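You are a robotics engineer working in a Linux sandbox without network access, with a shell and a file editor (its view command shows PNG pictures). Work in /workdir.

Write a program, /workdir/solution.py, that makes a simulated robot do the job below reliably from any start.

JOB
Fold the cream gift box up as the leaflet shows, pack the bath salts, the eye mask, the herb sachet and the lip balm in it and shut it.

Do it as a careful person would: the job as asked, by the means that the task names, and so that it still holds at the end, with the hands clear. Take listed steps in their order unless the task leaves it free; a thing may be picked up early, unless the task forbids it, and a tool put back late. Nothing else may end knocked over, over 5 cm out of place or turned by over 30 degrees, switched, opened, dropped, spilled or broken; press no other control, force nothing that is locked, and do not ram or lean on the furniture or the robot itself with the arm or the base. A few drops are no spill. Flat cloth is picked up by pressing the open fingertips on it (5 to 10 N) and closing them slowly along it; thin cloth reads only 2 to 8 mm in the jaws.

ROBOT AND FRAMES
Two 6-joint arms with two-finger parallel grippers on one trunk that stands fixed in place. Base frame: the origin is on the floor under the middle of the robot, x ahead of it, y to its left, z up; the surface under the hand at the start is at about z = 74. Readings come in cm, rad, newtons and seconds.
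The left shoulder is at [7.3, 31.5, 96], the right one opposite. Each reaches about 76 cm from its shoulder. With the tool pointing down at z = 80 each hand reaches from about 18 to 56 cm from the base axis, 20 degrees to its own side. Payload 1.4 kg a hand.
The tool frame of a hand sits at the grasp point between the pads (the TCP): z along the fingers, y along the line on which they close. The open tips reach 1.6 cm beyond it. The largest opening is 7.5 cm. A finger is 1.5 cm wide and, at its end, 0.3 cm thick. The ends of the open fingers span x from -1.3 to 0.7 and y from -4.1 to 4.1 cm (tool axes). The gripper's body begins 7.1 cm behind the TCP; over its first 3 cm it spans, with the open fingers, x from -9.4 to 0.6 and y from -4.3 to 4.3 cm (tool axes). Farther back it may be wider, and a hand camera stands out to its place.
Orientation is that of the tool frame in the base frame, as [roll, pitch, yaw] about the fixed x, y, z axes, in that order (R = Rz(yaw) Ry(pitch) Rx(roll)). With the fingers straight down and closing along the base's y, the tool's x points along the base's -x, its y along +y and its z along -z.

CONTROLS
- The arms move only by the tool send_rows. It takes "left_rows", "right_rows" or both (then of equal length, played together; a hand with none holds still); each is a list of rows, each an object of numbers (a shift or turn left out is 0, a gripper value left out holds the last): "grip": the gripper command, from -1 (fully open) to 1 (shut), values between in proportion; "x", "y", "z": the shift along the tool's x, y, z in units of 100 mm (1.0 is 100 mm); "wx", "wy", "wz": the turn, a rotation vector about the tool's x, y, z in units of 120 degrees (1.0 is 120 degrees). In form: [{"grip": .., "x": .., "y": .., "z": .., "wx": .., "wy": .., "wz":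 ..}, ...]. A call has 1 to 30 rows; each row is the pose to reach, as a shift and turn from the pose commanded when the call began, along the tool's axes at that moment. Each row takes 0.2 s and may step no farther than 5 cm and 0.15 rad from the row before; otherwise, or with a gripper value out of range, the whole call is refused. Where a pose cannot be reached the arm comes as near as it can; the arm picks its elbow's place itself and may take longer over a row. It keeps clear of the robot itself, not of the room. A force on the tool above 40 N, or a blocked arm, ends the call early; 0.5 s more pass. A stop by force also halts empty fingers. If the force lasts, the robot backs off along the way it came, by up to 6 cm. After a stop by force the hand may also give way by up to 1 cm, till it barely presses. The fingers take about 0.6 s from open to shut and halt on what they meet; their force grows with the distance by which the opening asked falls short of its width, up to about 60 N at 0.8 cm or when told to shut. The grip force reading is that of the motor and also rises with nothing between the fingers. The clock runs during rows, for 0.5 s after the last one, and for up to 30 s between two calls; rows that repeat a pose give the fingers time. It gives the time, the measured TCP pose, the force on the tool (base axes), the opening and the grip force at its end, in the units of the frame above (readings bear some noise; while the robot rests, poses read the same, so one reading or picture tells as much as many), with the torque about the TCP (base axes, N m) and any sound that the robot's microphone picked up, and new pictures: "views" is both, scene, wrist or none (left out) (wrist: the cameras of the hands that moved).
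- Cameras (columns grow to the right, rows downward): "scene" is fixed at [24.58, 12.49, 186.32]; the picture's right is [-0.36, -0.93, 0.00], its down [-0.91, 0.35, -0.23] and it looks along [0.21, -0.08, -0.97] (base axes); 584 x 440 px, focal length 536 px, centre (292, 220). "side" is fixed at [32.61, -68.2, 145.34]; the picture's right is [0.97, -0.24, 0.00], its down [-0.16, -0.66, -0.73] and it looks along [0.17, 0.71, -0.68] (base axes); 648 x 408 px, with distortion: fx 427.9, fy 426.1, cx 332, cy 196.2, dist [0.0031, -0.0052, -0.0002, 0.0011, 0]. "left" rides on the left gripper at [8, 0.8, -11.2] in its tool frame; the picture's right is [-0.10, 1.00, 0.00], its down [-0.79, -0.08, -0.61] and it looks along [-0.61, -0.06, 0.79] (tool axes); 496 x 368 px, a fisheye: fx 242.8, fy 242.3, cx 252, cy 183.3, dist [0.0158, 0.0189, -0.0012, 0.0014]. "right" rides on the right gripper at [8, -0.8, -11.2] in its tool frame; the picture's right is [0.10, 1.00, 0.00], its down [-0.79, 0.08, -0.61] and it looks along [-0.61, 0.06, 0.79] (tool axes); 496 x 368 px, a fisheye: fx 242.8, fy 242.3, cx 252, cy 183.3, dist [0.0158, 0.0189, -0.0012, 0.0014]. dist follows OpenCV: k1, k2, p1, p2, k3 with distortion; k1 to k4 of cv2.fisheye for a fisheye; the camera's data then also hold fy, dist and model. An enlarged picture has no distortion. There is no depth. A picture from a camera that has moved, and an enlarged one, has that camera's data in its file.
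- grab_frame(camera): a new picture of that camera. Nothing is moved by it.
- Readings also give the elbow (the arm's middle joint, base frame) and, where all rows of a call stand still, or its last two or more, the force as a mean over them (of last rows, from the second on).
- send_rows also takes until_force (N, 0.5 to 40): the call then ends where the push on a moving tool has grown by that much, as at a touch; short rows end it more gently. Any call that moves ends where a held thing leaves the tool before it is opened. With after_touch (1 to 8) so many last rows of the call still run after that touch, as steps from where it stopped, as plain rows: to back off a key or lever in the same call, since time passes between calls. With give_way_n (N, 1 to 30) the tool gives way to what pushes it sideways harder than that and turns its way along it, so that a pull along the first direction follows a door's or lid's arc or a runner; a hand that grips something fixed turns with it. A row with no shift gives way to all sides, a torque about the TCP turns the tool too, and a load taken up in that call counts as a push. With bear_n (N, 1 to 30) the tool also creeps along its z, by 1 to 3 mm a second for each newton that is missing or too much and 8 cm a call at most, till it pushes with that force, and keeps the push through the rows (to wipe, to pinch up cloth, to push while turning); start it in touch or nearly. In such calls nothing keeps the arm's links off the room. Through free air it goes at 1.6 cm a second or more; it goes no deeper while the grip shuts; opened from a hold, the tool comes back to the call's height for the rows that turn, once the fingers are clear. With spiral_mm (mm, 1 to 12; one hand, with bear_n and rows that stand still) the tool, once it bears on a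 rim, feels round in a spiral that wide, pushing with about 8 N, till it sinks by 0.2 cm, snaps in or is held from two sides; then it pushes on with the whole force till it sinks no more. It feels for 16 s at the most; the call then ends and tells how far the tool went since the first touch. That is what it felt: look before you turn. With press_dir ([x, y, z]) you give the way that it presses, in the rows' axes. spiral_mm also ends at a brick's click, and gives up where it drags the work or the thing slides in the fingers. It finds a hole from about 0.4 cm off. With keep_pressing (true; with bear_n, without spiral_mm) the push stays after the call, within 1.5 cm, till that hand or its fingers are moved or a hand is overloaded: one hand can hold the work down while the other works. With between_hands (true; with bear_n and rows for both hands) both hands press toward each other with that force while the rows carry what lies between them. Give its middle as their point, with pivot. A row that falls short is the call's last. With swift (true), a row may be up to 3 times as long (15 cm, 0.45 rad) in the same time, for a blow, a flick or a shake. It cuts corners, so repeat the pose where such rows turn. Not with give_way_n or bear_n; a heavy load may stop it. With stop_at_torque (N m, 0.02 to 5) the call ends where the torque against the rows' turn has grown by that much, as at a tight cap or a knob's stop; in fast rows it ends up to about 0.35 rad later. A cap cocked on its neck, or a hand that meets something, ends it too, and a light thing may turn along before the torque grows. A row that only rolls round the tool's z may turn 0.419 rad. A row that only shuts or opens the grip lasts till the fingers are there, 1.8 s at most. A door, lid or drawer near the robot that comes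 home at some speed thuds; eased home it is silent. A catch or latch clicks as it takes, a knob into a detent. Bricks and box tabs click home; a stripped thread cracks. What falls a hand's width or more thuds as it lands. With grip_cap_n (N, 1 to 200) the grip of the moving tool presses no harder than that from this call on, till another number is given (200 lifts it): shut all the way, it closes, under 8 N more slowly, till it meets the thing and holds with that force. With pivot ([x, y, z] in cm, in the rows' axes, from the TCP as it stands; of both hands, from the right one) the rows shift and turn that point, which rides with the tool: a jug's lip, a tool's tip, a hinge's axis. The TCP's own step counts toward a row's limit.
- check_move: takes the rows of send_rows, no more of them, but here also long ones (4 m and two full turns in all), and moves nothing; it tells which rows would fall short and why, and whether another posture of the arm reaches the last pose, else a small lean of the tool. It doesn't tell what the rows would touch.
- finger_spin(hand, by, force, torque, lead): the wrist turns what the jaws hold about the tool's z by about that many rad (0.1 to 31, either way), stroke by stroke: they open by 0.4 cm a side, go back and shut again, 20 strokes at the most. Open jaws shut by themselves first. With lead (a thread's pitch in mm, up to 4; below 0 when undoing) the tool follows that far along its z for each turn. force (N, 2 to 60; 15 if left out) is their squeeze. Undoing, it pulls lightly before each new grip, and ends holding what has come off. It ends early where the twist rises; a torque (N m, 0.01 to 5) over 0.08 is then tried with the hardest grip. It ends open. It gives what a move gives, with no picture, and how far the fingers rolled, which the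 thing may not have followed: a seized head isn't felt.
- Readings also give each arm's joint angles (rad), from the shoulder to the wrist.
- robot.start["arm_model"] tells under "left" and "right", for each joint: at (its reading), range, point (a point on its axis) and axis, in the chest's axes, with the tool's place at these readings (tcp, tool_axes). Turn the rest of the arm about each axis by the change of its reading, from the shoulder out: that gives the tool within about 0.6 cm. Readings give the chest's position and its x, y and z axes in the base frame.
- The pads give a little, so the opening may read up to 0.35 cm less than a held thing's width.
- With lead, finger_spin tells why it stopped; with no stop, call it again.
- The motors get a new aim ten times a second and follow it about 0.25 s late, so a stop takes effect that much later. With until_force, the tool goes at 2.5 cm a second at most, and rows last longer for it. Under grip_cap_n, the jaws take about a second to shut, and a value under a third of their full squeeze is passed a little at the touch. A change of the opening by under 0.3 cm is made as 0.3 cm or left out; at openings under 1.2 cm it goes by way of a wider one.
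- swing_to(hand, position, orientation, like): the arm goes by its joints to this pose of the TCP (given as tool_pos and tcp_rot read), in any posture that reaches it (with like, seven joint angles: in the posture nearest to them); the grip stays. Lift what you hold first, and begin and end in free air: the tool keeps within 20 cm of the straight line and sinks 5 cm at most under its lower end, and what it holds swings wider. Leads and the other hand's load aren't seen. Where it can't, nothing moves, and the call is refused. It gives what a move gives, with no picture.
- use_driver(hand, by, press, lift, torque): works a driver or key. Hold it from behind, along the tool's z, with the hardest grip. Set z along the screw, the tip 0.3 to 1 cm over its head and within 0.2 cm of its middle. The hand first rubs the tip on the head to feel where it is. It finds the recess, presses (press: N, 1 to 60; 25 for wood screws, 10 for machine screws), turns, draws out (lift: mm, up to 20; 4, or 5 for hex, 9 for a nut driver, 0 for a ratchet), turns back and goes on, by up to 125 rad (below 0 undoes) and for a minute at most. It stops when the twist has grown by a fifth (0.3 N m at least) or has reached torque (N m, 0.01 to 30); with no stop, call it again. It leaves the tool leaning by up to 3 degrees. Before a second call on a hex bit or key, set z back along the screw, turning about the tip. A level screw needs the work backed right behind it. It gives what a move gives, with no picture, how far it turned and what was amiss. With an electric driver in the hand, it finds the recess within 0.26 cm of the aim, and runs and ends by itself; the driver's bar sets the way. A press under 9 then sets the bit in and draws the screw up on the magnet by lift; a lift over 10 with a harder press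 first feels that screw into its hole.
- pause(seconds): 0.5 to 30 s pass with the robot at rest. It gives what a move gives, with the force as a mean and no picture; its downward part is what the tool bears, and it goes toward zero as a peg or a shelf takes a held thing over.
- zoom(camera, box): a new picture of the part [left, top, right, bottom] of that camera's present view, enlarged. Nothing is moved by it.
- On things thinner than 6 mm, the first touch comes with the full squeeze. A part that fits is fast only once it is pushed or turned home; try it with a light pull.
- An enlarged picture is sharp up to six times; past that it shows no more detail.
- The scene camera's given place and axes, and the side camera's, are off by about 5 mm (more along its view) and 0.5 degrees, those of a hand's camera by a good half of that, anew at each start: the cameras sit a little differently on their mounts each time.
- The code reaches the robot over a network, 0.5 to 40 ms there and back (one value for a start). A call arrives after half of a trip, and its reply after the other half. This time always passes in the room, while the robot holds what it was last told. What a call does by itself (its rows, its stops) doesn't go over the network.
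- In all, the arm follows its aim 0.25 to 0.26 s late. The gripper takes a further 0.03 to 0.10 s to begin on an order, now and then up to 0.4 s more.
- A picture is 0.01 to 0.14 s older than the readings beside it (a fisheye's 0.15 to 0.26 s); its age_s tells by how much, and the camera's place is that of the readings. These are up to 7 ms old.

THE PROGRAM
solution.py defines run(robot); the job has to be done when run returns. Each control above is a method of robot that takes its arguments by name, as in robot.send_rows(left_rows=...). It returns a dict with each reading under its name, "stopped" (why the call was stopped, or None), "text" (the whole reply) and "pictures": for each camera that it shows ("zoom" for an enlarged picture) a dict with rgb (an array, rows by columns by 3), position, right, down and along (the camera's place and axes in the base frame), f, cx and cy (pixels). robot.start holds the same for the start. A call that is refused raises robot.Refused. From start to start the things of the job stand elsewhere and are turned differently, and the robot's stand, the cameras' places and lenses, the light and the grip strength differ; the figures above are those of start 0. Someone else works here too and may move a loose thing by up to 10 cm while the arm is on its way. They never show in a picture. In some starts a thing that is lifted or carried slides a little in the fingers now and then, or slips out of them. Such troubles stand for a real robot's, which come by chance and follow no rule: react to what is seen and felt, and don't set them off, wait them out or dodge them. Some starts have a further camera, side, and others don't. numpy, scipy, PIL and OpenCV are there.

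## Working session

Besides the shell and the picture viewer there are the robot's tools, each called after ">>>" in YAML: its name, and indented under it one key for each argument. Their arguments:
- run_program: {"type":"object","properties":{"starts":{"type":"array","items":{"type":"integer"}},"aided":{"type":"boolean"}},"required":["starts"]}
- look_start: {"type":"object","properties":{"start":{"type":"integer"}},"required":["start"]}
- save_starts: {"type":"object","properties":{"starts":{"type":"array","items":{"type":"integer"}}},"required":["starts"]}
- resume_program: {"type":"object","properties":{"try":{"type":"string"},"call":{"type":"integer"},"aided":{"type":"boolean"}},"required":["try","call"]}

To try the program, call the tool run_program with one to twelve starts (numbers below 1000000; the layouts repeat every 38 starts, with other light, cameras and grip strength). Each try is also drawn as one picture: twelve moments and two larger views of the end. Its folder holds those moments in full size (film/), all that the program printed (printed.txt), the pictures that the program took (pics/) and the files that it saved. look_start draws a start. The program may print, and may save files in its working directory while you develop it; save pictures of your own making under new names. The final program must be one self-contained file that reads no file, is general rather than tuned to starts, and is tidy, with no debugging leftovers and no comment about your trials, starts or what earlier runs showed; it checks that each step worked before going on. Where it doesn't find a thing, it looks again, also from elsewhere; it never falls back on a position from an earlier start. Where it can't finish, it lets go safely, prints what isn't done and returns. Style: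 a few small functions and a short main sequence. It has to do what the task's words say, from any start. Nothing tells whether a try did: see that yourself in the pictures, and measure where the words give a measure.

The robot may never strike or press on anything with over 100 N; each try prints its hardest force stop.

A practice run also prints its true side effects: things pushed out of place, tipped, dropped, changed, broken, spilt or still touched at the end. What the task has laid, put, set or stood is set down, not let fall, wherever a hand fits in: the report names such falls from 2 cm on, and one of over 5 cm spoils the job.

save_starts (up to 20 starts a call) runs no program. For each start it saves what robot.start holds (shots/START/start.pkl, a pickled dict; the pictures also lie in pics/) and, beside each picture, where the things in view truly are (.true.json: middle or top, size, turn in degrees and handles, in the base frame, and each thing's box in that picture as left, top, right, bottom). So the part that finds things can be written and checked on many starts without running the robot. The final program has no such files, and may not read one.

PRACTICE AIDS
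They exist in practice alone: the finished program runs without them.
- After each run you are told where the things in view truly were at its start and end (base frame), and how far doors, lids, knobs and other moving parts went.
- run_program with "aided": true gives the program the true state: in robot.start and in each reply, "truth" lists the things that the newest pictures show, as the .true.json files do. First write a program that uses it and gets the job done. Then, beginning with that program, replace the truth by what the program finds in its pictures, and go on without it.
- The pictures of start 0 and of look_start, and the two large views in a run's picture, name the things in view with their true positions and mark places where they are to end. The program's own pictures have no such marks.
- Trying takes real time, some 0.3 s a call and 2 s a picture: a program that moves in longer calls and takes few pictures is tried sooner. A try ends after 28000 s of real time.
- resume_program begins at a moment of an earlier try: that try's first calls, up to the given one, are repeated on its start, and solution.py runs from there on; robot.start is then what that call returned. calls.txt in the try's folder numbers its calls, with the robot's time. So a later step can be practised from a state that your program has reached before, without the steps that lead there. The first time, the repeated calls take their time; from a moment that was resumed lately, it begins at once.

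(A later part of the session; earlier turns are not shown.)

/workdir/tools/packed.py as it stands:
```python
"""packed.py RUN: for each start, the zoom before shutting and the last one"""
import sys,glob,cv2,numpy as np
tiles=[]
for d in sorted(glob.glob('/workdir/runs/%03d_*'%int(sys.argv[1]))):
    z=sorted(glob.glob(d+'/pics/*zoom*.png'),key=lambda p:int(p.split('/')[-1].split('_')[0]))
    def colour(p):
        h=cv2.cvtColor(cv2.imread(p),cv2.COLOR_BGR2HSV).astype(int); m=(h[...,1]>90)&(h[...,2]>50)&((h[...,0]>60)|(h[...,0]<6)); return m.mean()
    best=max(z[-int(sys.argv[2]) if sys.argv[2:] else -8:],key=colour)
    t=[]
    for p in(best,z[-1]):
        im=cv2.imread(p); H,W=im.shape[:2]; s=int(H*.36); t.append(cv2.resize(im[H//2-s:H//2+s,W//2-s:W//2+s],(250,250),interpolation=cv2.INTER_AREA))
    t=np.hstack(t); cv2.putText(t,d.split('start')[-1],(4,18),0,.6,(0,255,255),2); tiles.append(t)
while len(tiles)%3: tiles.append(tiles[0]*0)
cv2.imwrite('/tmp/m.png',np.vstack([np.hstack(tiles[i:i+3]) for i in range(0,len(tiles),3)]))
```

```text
truly, at the start (base frame, cm): cream gift box middle [29.3, -6.5, 74.1], turned 177.0 degrees; bath salts middle [62.2, 38.1, 76.2], turned 126.0 degrees; cream gift box inside top [29.3, -6.6, 74.3], turned 177.0 degrees; eye mask middle [55.5, 34.3, 76.1], turned 121.0 degrees; herb sachet middle [42.7, 26.1, 76.1], turned 120.0 degrees; lip balm middle [49.3, 29.9, 76.2], turned 127.0 degrees; cream gift box front wall middle [29.8, 3.9, 74.1], turned to -0.0 degrees (shut 90.0, open 0.0); cream gift box wall top middle [30.0, 6.7, 74.1], turned to -0.0 degrees (shut 90.0, open 0.0); cream gift box inner wall middle [30.1, 9.4, 74.1], turned to 0.0 degrees (shut 90.0, open 0.0); cream gift box right front ear middle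 [18.7, 4.6, 74.1], turned to -0.0 degrees (shut 90.0, open 0.0); cream gift box right side middle [18.2, -5.9, 74.1], turned to -0.0 degrees (shut 90.0, open 0.0); cream gift box left front ear middle [40.9, 3.4, 74.1], turned to -0.0 degrees (shut 90.0, open 0.0); cream gift box left side middle [40.4, -7.0, 74.1], turned to -0.0 degrees (shut 90.0, open 0.0); cream gift box back wall middle [28.7, -16.8, 74.1], turned to -0.0 degrees (shut 90.0, open 0.0); cream gift box right back ear middle [17.7, -16.2, 74.1], turned to 0.0 degrees (shut 90.0, open 0.0); cream gift box left back ear middle [39.8, -17.3, 74.1], turned to 0.0 degrees (shut 90.0, open 0.0)
truly, at the end (base frame, cm): cream gift box middle [36.7, -8.4, 74.1], turned 178.0 degrees; bath salts middle [39.8, -5.6, 75.3], turned 176.0 degrees; cream gift box inside top [36.7, -8.5, 74.3], turned 178.0 degrees; eye mask middle [40.4, -11.5, 75.2], turned 178.0 degrees; herb sachet middle [33.1, -5.3, 75.2], turned 179.0 degrees; lip balm middle [33.8, -11.4, 75.3], turned 178.0 degrees; cream gift box right back ear middle [30.5, -15.7, 76.6], turned to 89.4 degrees (shut 90.0, open 0.0); cream gift box back wall middle [36.4, -16.4, 76.6], turned to 87.6 degrees (shut 90.0, open 0.0); cream gift box left back ear middle [42.3, -16.2, 76.6], turned to 89.4 degrees (shut 90.0, open 0.0); gift board middle [52.6, 31.9, 74.6], turned 123.0 degrees; cream gift box right lid wing middle [28.4, -8.5, 76.8], turned to 87.9 degrees (shut 90.0, open 0.0); cream gift box lid middle [36.6, -9.1, 78.7], turned to 95.0 degrees (shut 90.0, open 0.0); cream gift box right side middle [28.0, -8.0, 76.6], turned to 89.7 degrees (shut 90.0, open 0.0); cream gift box left lid wing middle [44.9, -9.2, 76.8], turned to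 87.9 degrees (shut 90.0, open 0.0); cream gift box left side middle [45.3, -8.7, 76.6], turned to 89.7 degrees (shut 90.0, open 0.0)
truly, parts that move: cream gift box front wall turns from 90 (shut) to 0 (open) degrees: -0 at the start, -6.3 to 90.6 on the way, 89.5 at the end; cream gift box wall top turns from 90 (shut) to 0 (open) degrees: -0 at the start, -0.2 to 81.7 on the way, 80.5 at the end; cream gift box inner wall turns from 90 (shut) to 0 (open) degrees: 0 at the start, 0 to 129.8 on the way, 98.5 at the end; cream gift box right front ear turns from 90 (shut) to 0 (open) degrees: -0 at the start, -10 to 150.9 on the way, 89.6 at the end; cream gift box right side turns from 90 (shut) to 0 (open) degrees: -0 at the start, -0 to 139.3 on the way, 89.7 at the end; cream gift box left front ear turns from 90 (shut) to 0 (open) degrees: -0 at the start, -7.7 to 132.6 on the way, 89.6 at the end; cream gift box left side turns from 90 (shut) to 0 (open) degrees: -0 at the start, -0 to 138.2 on the way, 89.7 at the end; cream gift box back wall turns from 90 (shut) to 0 (open) degrees: -0 at the start, -1.7 to 90.5 on the way, 87.6 at the end
The box is folded, packed and shut.

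start 2061: the program ran to its end; ended at 1336 s after 785 calls; force stops 0; side effects: none; picture: runs/139_start2061/film.png
truly, at the start (base frame, cm): cream gift box middle [49.5, -14.8, 74.1], turned -143.0 degrees; bath salts middle [50.3, 33.1, 76.2], turned -176.0 degrees; cream gift box inside top [49.6, -14.9, 74.3], turned -143.0 degrees; eye mask middle [50.0, 25.5, 76.1], turned 179.0 degrees; herb sachet middle [50.2, 10.3, 76.1], turned 178.0 degrees; lip balm middle [50.5, 17.9, 76.2], turned -175.0 degrees; cream gift box right front ear middle [34.3, -13.1, 74.1], turned to -0.0 degrees (shut 90.0, open 0.0); cream gift box inner wall middle [39.9, -2.1, 74.1], turned to 0.0 degrees (shut 90.0, open 0.0); cream gift box wall top middle [41.6, -4.3, 74.1], turned to -0.0 degrees (shut 90.0, open 0.0); cream gift box front wall middle [43.3, -6.5, 74.1], turned to -0.0 degrees (shut 90.0, open 0.0); cream gift box right side middle [40.7, -21.5, 74.1], turned to 0.0 degrees (shut 90.0, open 0.0); cream gift box left front ear middle [52.0, 0.3, 74.1], turned to -0.0 degrees (shut 90.0, open 0.0); cream gift box right back ear middle [46.9, -29.7, 74.1], turned to 0.0 degrees (shut 90.0, open 0.0); cream gift box left side middle [58.4, -8.1, 74.1], turned to 0.0 degrees (shut 90.0, open 0.0); cream gift box back wall middle [55.8, -23.1, 74.1], turned to -0.0 degrees (shut 90.0, open 0.0)
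truly, at the end (base frame, cm): cream gift box middle [42.1, -8.7, 74.1], turned 142.0 degrees; bath salts middle [46.6, -8.6, 75.3], turned 141.0 degrees; cream gift box inside top [42.0, -8.8, 74.3], turned 142.0 degrees; eye mask middle [42.9, -13.2, 75.2], turned 141.0 degrees; herb sachet middle [41.1, -4.1, 75.2], turned 142.0 degrees; lip balm middle [37.3, -8.9, 75.3], turned 142.0 degrees; cream gift box left back ear middle [42.1, -18.3, 76.6], turned to 89.6 degrees (shut 90.0, open 0.0); cream gift box back wall middle [37.2, -15.0, 76.6], turned to 87.6 degrees (shut 90.0, open 0.0); cream gift box right back ear middle [32.7, -11.1, 76.6], turned to 89.6 degrees (shut 90.0, open 0.0); gift board middle [50.5, 21.7, 74.6], turned -179.0 degrees; cream gift box lid middle [41.6, -9.3, 78.7], turned to 95.0 degrees (shut 90.0, open 0.0); cream gift box left lid wing middle [48.3, -14.1, 76.8], turned to 88.8 degrees (shut 90.0, open 0.0); cream gift box left side middle [48.9, -14.0, 76.6], turned to 89.7 degrees (shut 90.0, open 0.0); cream gift box right lid wing middle [35.2, -4.0, 76.8], turned to 87.9 degrees (shut 90.0, open 0.0); cream gift box right side middle [35.2, -3.4, 76.6], turned to 89.7 degrees (shut 90.0, open 0.0)
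truly, parts that move: cream gift box right front ear turns from 90 (shut) to 0 (open) degrees: -0 at the start, -8.6 to 152.5 on the way, 89.6 at the end; cream gift box inner wall turns from 90 (shut) to 0 (open) degrees: 0 at the start, 0 to 129.5 on the way, 99.5 at the end; cream gift box wall top turns from 90 (shut) to 0 (open) degrees: -0 at the start, -0.2 to 79.9 on the way, 79.6 at the end; cream gift box front wall turns from 90 (shut) to 0 (open) degrees: -0 at the start, -6.9 to 90.5 on the way, 89.5 at the end; cream gift box right side turns from 90 (shut) to 0 (open) degrees: 0 at the start, 0 to 138.7 on the way, 89.7 at the end; cream gift box left front ear turns from 90 (shut) to 0 (open) degrees: -0 at the start, -11.3 to 134.4 on the way, 89.6 at the end; cream gift box right back ear turns from 90 (shut) to 0 (open) degrees: 0 at the start, -8.6 to 150.9 on the way, 89.6 at the end; cream gift box left side turns from 90 (shut) to 0 (open) degrees: 0 at the start, 0 to 140 on the way, 89.7 at the end
The box is folded, packed and shut.

start 2062: the program ran to its end; ended at 1309 s after 739 calls; force stops 0; side effects: none; picture: runs/139_start2062/film.png
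truly, at the start (base frame, cm): cream gift box middle [42.8, -19.5, 74.1], turned -176.0 degrees; bath salts middle [58.3, 3.0, 76.2], turned 45.0 degrees; cream gift box inside top [42.9, -19.6, 74.3], turned -176.0 degrees; eye mask middle [53.5, 8.9, 76.1], turned 40.0 degrees; herb sachet middle [43.3, 20.1, 76.1], turned 39.0 degrees; lip balm middle [48.1, 14.2, 76.2], turned 46.0 degrees; cream gift box right side middle [31.8, -20.3, 74.1], turned to 0.0 degrees (shut 90.0, open 0.0); cream gift box right front ear middle [31.0, -9.8, 74.1], turned to -0.0 degrees (shut 90.0, open 0.0); cream gift box front wall middle [42.1, -9.1, 74.1], turned to -0.0 degrees (shut 90.0, open 0.0); cream gift box wall top middle [41.9, -6.3, 74.1], turned to -0.0 degrees (shut 90.0, open 0.0); cream gift box right back ear middle [32.5, -30.6, 74.1], turned to 0.0 degrees (shut 90.0, open 0.0); cream gift box inner wall middle [41.7, -3.6, 74.1], turned to 0.0 degrees (shut 90.0, open 0.0); cream gift box back wall middle [43.6, -29.8, 74.1], turned to -0.0 degrees (shut 90.0, open 0.0); cream gift box left side middle [53.9, -18.6, 74.1], turned to 0.0 degrees (shut 90.0, open 0.0); cream gift box left front ear middle [53.1, -8.2, 74.1], turned to -0.0 degrees (shut 90.0, open 0.0); cream gift box right lid wing middle [34.3, -40.7, 74.1], turned to 0.0 degrees (shut 90.0, open 0.0)
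truly, at the end (base frame, cm): cream gift box middle [42.0, -8.1, 74.1], turned 142.0 degrees; bath salts middle [46.5, -7.4, 75.3], turned -38.0 degrees; cream gift box inside top [41.9, -8.3, 74.3], turned 142.0 degrees; eye mask middle [42.7, -12.8, 75.2], turned -38.0 degrees; herb sachet middle [40.7, -3.4, 75.2], turned -38.0 degrees; lip balm middle [37.1, -8.2, 75.3], turned -38.0 degrees; cream gift box left back ear middle [42.0, -17.8, 76.6], turned to 89.4 degrees (shut 90.0, open 0.0); cream gift box back wall middle [37.1, -14.5, 76.6], turned to 87.6 degrees (shut 90.0, open 0.0); cream gift box right back ear middle [32.7, -10.5, 76.6], turned to 89.5 degrees (shut 90.0, open 0.0); cream gift box lid middle [41.6, -8.7, 78.7], turned to 95.0 degrees (shut 90.0, open 0.0); cream gift box left lid wing middle [48.2, -13.5, 76.8], turned to 88.6 degrees (shut 90.0, open 0.0); cream gift box left side middle [48.9, -13.4, 76.6], turned to 89.7 degrees (shut 90.0, open 0.0); cream gift box right lid wing middle [35.2, -3.5, 76.8], turned to 88.2 degrees (shut 90.0, open 0.0)
truly, parts that move: cream gift box right side turns from 90 (shut) to 0 (open) degrees: 0 at the start, 0 to 136.8 on the way, 89.7 at the end; cream gift box right front ear turns from 90 (shut) to 0 (open) degrees: -0 at the start, -4.7 to 148.5 on the way, 89.6 at the end; cream gift box front wall turns from 90 (shut) to 0 (open) degrees: -0 at the start, -4.6 to 90.5 on the way, 89.5 at the end; cream gift box wall top turns from 90 (shut) to 0 (open) degrees: -0 at the start, -0.3 to 80.1 on the way, 79.9 at the end; cream gift box right back ear turns from 90 (shut) to 0 (open) degrees: 0 at the start, -4.6 to 147.8 on the way, 89.5 at the end; cream gift box inner wall turns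 from 90 (shut) to 0 (open) degrees: 0 at the start, 0 to 123.9 on the way, 99.1 at the end; cream gift box back wall turns from 90 (shut) to 0 (open) degrees: -0 at the start, -1.7 to 90.5 on the way, 87.6 at the end; cream gift box left side turns from 90 (shut) to 0 (open) degrees: 0 at the start, 0 to 136.9 on the way, 89.7 at the end
The box is folded, packed and shut.

start 2063: the program ran to its end; ended at 1400 s after 818 calls; force stops 0; side effects: none; picture: runs/139_start2063/film.png
truly, at the start (base frame, cm): cream gift box middle [33.0, -10.9, 74.1], turned 165.0 degrees; bath salts middle [34.1, 39.1, 76.2], turned -174.0 degrees; cream gift box inside top [33.0, -11.1, 74.3], turned 165.0 degrees; eye mask middle [34.0, 31.5, 76.1], turned -179.0 degrees; herb sachet middle [34.8, 16.3, 76.1], turned 180.0 degrees; lip balm middle [34.8, 23.9, 76.2], turned -173.0 degrees; cream gift box right front ear middle [25.1, 2.1, 74.1], turned to -0.0 degrees (shut 90.0, open 0.0); cream gift box front wall middle [35.8, -0.9, 74.1], turned to -0.0 degrees (shut 90.0, open 0.0); cream gift box wall top middle [36.5, 1.8, 74.1], turned to -0.0 degrees (shut 90.0, open 0.0); cream gift box right side middle [22.3, -8.0, 74.1], turned to -0.0 degrees (shut 90.0, open 0.0); cream gift box inner wall middle [37.2, 4.4, 74.1], turned to 0.0 degrees (shut 90.0, open 0.0); gift board middle [34.6, 27.7, 74.6], turned -177.0 degrees; cream gift box left front ear middle [46.5, -3.7, 74.1], turned to -0.0 degrees (shut 90.0, open 0.0); cream gift box right back ear middle [19.6, -18.0, 74.1], turned to 0.0 degrees (shut 90.0, open 0.0); cream gift box back wall middle [30.3, -21.0, 74.1], turned to -0.0 degrees (shut 90.0, open 0.0); cream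 gift box left side middle [43.8, -13.9, 74.1], turned to 0.0 degrees (shut 90.0, open 0.0)
truly, at the end (base frame, cm): cream gift box middle [42.0, -8.2, 74.1], turned 143.0 degrees; bath salts middle [40.8, -3.1, 75.3], turned 143.0 degrees; cream gift box inside top [41.9, -8.4, 74.3], turned 143.0 degrees; eye mask middle [46.6, -8.0, 75.2], turned 141.0 degrees; herb sachet middle [43.3, -13.2, 75.2], turned 142.0 degrees; lip balm middle [37.3, -8.5, 75.3], turned 143.0 degrees; gift board middle [34.6, 27.7, 74.6], turned -177.0 degrees; cream gift box left back ear middle [42.3, -17.9, 76.6], turned to 89.4 degrees (shut 90.0, open 0.0); cream gift box back wall middle [37.3, -14.7, 76.6], turned to 87.6 degrees (shut 90.0, open 0.0); cream gift box right back ear middle [32.8, -10.8, 76.6], turned to 89.5 degrees (shut 90.0, open 0.0); cream gift box lid middle [41.6, -8.8, 78.7], turned to 95.0 degrees (shut 90.0, open 0.0); cream gift box left lid wing middle [48.4, -13.6, 76.8], turned to 88.6 degrees (shut 90.0, open 0.0); cream gift box left side middle [49.0, -13.4, 76.6], turned to 89.7 degrees (shut 90.0, open 0.0); cream gift box right lid wing middle [35.2, -3.7, 76.8], turned to 88.9 degrees (shut 90.0, open 0.0)
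truly, parts that move: cream gift box right front ear turns from 90 (shut) to 0 (open) degrees: -0 at the start, -5 to 152.5 on the way, 89.6 at the end; cream gift box front wall turns from 90 (shut) to 0 (open) degrees: -0 at the start, -0.5 to 90.5 on the way, 89.5 at the end; cream gift box wall top turns from 90 (shut) to 0 (open) degrees: -0 at the start, -0.2 to 80.3 on the way, 79.8 at the end; cream gift box right side turns from 90 (shut) to 0 (open) degrees: -0 at the start, -0 to 137 on the way, 89.7 at the end; cream gift box inner wall turns from 90 (shut) to 0 (open) degrees: 0 at the start, 0 to 125 on the way, 99.2 at the end; cream gift box left front ear turns from 90 (shut) to 0 (open) degrees: -0 at the start, -10.3 to 139.3 on the way, 89.6 at the end; cream gift box right back ear turns from 90 (shut) to 0 (open) degrees: 0 at the start, -5 to 149.1 on the way, 89.5 at the end; cream gift box back wall turns from 90 (shut) to 0 (open) degrees: -0 at the start, -4.1 to 90.5 on the way, 87.6 at the end
The box is folded, packed and shut.

start 2064: the program ran to its end; ended at 1294 s after 740 calls; force stops 0; side effects: none; picture: runs/139_start2064/film.png
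truly, at the start (base frame, cm): cream gift box middle [45.4, -19.2, 74.1], turned 169.0 degrees; bath salts middle [37.4, 13.2, 76.2], turned -76.0 degrees; cream gift box inside top [45.4, -19.4, 74.3], turned 169.0 degrees; eye mask middle [44.9, 14.3, 76.1], turned -81.0 degrees; herb sachet middle [59.9, 17.2, 76.1], turned -82.0 degrees; lip balm middle [52.3, 16.1, 76.2], turned -75.0 degrees; cream gift box right side middle [34.5, -17.2, 74.1], turned to 0.0 degrees (shut 90.0, open 0.0); cream gift box right front ear middle [36.4, -6.9, 74.1], turned to -0.0 degrees (shut 90.0, open 0.0); cream gift box right back ear middle [32.6, -27.3, 74.1], turned to 0.0 degrees (shut 90.0, open 0.0); cream gift box front wall middle [47.3, -9.0, 74.1], turned to -0.0 degrees (shut 90.0, open 0.0); cream gift box back wall middle [43.5, -29.4, 74.1], turned to -0.0 degrees (shut 90.0, open 0.0); cream gift box wall top middle [47.8, -6.3, 74.1], turned to -0.0 degrees (shut 90.0, open 0.0); cream gift box inner wall middle [48.3, -3.6, 74.1], turned to 0.0 degrees (shut 90.0, open 0.0); cream gift box right lid wing middle [31.7, -37.6, 74.1], turned to 0.0 degrees (shut 90.0, open 0.0); cream gift box lid middle [41.7, -39.1, 74.1], turned to 0.0 degrees (shut 90.0, open 0.0); cream gift box left side middle [56.3, -21.3, 74.1], turned to 0.0 degrees (shut 90.0, open 0.0)
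truly, at the end (base frame, cm): cream gift box middle [44.4, -8.5, 74.1], turned 144.0 degrees; bath salts middle [48.9, -8.5, 75.3], turned 144.0 degrees; cream gift box inside top [44.3, -8.6, 74.3], turned 144.0 degrees; eye mask middle [43.3, -3.8, 75.2], turned -36.0 degrees; herb sachet middle [45.9, -13.3, 75.2], turned -37.0 degrees; lip balm middle [39.6, -8.8, 75.3], turned -37.0 degrees; cream gift box left back ear middle [44.7, -18.1, 76.6], turned to 89.5 degrees (shut 90.0, open 0.0); cream gift box back wall middle [39.6, -15.0, 76.6], turned to 87.6 degrees (shut 90.0, open 0.0); cream gift box right back ear middle [35.1, -11.1, 76.6], turned to 89.6 degrees (shut 90.0, open 0.0); gift board middle [48.6, 15.4, 74.6], turned -79.0 degrees; cream gift box lid middle [44.0, -9.1, 78.7], turned to 95.0 degrees (shut 90.0, open 0.0); cream gift box left lid wing middle [50.7, -13.8, 76.8], turned to 88.8 degrees (shut 90.0, open 0.0); cream gift box left side middle [51.4, -13.6, 76.6], turned to 89.7 degrees (shut 90.0, open 0.0); cream gift box right lid wing middle [37.5, -4.0, 76.8], turned to 88.9 degrees (shut 90.0, open 0.0)
truly, parts that move: cream gift box right side turns from 90 (shut) to 0 (open) degrees: 0 at the start, 0 to 138.4 on the way, 89.7 at the end; cream gift box right front ear turns from 90 (shut) to 0 (open) degrees: -0 at the start, -7.9 to 151.2 on the way, 89.6 at the end; cream gift box right back ear turns from 90 (shut) to 0 (open) degrees: 0 at the start, -7.9 to 149.1 on the way, 89.6 at the end; cream gift box front wall turns from 90 (shut) to 0 (open) degrees: -0 at the start, -1.2 to 90.6 on the way, 89.5 at the end; cream gift box back wall turns from 90 (shut) to 0 (open) degrees: -0 at the start, -2.7 to 90.5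 on the way, 87.6 at the end; cream gift box wall top turns from 90 (shut) to 0 (open) degrees: -0 at the start, -0.3 to 79.9 on the way, 79.5 at the end; cream gift box inner wall turns from 90 (shut) to 0 (open) degrees: 0 at the start, 0 to 130.3 on the way, 99.5 at the end; cream gift box right lid wing turns from 90 (shut) to 0 (open) degrees: 0 at the start, 0 to 153.6 on the way, 88.9 at the end
The box is folded, packed and shut.

start 2073: the program ran to its end; ended at 1349 s after 780 calls; force stops 0; side effects: none; picture: runs/139_start2073/film.png
truly, at the start (base frame, cm): cream gift box middle [43.5, -28.6, 74.1], turned 171.0 degrees; bath salts middle [52.9, 0.2, 76.2], turned 19.0 degrees; cream gift box inside top [43.5, -28.7, 74.3], turned 171.0 degrees; eye mask middle [51.2, 7.6, 76.1], turned 14.0 degrees; herb sachet middle [46.8, 22.1, 76.1], turned 13.0 degrees; lip balm middle [48.6, 14.7, 76.2], turned 20.0 degrees; cream gift box right front ear middle [34.1, -16.5, 74.1], turned to -0.0 degrees (shut 90.0, open 0.0); cream gift box right side middle [32.5, -26.9, 74.1], turned to 0.0 degrees (shut 90.0, open 0.0); cream gift box inner wall middle [45.9, -12.8, 74.1], turned to 0.0 degrees (shut 90.0, open 0.0); cream gift box wall top middle [45.5, -15.6, 74.1], turned to -0.0 degrees (shut 90.0, open 0.0); cream gift box front wall middle [45.0, -18.3, 74.1], turned to -0.0 degrees (shut 90.0, open 0.0); cream gift box right back ear middle [31.0, -37.1, 74.1], turned to 0.0 degrees (shut 90.0, open 0.0); gift board middle [49.7, 11.1, 74.6], turned 16.0 degrees; cream gift box left front ear middle [56.0, -19.9, 74.1], turned to -0.0 degrees (shut 90.0, open 0.0); cream gift box back wall middle [42.0, -38.8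, 74.1], turned to -0.0 degrees (shut 90.0, open 0.0); cream gift box left side middle [54.5, -30.2, 74.1], turned to 0.0 degrees (shut 90.0, open 0.0)
truly, at the end (base frame, cm): cream gift box middle [37.0, -8.9, 74.1], turned 154.0 degrees; bath salts middle [38.5, -14.0, 75.3], turned -23.0 degrees; cream gift box inside top [36.9, -9.1, 74.3], turned 154.0 degrees; eye mask middle [41.7, -7.7, 75.2], turned -26.0 degrees; herb sachet middle [35.0, -4.7, 75.2], turned -28.0 degrees; lip balm middle [32.4, -10.1, 75.3], turned -27.0 degrees; cream gift box back wall middle [33.5, -16.1, 76.6], turned to 87.6 degrees (shut 90.0, open 0.0); cream gift box left back ear middle [39.0, -18.3, 76.6], turned to 89.5 degrees (shut 90.0, open 0.0); cream gift box right back ear middle [28.4, -13.2, 76.6], turned to 89.4 degrees (shut 90.0, open 0.0); cream gift box lid middle [36.7, -9.6, 78.7], turned to 95.0 degrees (shut 90.0, open 0.0); cream gift box left lid wing middle [44.2, -12.9, 76.8], turned to 88.5 degrees (shut 90.0, open 0.0); cream gift box left side middle [44.8, -12.7, 76.6], turned to 89.7 degrees (shut 90.0, open 0.0); cream gift box right lid wing middle [29.3, -5.8, 76.8], turned to 87.9 degrees (shut 90.0, open 0.0); cream gift box right side middle [29.2, -5.2, 76.6], turned to 89.7 degrees (shut 90.0, open 0.0)
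truly, parts that move: cream gift box right front ear turns from 90 (shut) to 0 (open) degrees: -0 at the start, -4.4 to 151.4 on the way, 89.6 at the end; cream gift box right side turns from 90 (shut) to 0 (open) degrees: 0 at the start, 0 to 136.7 on the way, 89.7 at the end; cream gift box inner wall turns from 90 (shut) to 0 (open) degrees: 0 at the start, 0 to 131.2 on the way, 100.1 at the end; cream gift box wall top turns from 90 (shut) to 0 (open) degrees: -0 at the start, -0.1 to 80.1 on the way, 78.9 at the end; cream gift box front wall turns from 90 (shut) to 0 (open) degrees: -0 at the start, -1.9 to 90.6 on the way, 89.5 at the end; cream gift box right back ear turns from 90 (shut) to 0 (open) degrees: 0 at the start, -4.4 to 149 on the way, 89.4 at the end; cream gift box left front ear turns from 90 (shut) to 0 (open) degrees: -0 at the start, -5.8 to 137.6 on the way, 89.6 at the end; cream gift box back wall turns from 90 (shut) to 0 (open) degrees: -0 at the start, -1.7 to 90.5 on the way, 87.6 at the end
The box is folded, packed and shut.
```

```bash
cd /workdir && diff -q solution.py old/solution_138.py && echo same && wc -l solution.py && python3 tools/packed.py 139; ls -la /tmp/m.png
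```

```text
same
2405 solution.py
-rw-r--r-- 1 agent agent 2183550 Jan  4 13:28 /tmp/m.png
```

```bash
cd /workdir && grep -nE "open\(|truth|pickle|imwrite|\.save\(|import " solution.py | head -30; python3 -m pyflakes solution.py 2>/dev/null | head; tail -60 solution.py
```

```text
6:import re
7:from collections import namedtuple
8:from contextlib import contextmanager, suppress
9:from functools import lru_cache, partial
10:from itertools import chain, islice, permutations, product
12:import numpy as np
13:import cv2
14:from scipy.spatial.distance import cdist
15:from scipy.spatial.transform import Rotation
2316:def find_sprung_open(work, before):
2344:    find_sprung_open(work, before)
2356:        find_sprung_open(work, before)


def shut(work):
    square_ears(work)
    arm, raising, tucking = with_room(work, FOR_SHUTTING, partial(plan_shutting, work))
    before = work.belief.x.copy(), work.belief.P.copy()
    try:
        swing_lid_over(work, arm, raising, before_wall(*tucking))
        take_lid_over(work, arm.partner, tucking, behind_wall(*raising))
    except Trouble:
        find_sprung_open(work, before)
        raise
    with suppress(Trouble):
        if tuck_in(work, arm.partner, tucking):
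            press_lid(work, arm.partner, tucking)
    if not lid_is_down(work):
        raise Trouble("the tuck flap doesn't get behind the front wall")


def press_home(work):
    if work.belief.angles["lid"] < NEARLY_SHUT:
        shut(work)
    option, cost, arm = min(((*choose_tucking(work, arm), arm) for arm in work.arms), key=lambda plan: plan[1])
    if cost > UNFIT:
        raise Trouble("no hand reaches the lid")
    travel(work, arm, work.belief.box @ astride(AJAR, 25, 3.8, 0, *option).pose, OPEN)
    aim(work, arm)
    if not (press_lid(work, arm, option) and lid_is_down(work)):
        raise Trouble("the lid doesn't go home")


# ---------------------------------------------------------------- the job

JOBS = (
    ("finding the box", survey),
    ("finding the gifts", get_ready),
    ("folding the sides up", fold_sides),
    ("folding the ears in", fold_ears),
    ("folding the front wall up", fold_front),
    ("rolling the front wall over till its tabs click", roll_front),
    ("folding the back wall up", fold_back),
    ("folding the lid's wings and flap in", fold_lid),
    ("checking the front wall", check_front),
    ("packing the gifts", pack),
    ("shutting the lid", shut),
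    ("pressing the lid home", press_home),
)


def run(robot):
    work = Work(robot)
    for done, (_, job) in enumerate(JOBS):
        try:
            persist(work, job)
        except (Trouble, robot.Refused) as trouble:
            with suppress(Trouble, robot.Refused):
                withdraw(work)
            print(f"Stopped: {trouble}. Not done: {', '.join(name for name, _ in JOBS[done:])}.")
            return
    print("The box is folded, packed and shut.")
```

View /tmp/m.png

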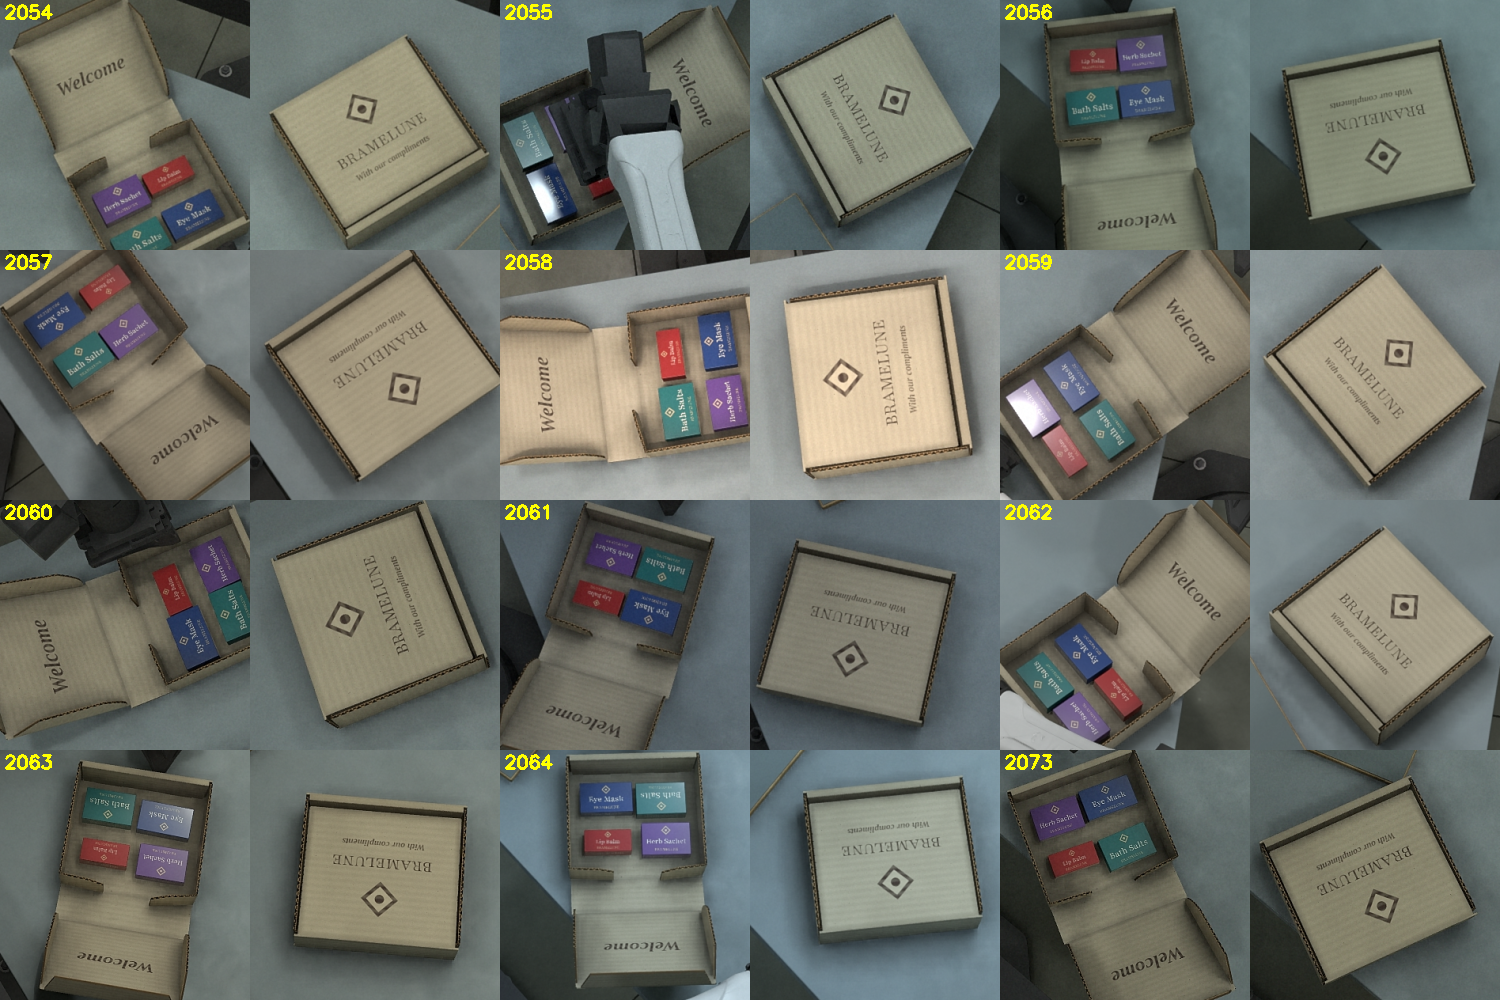

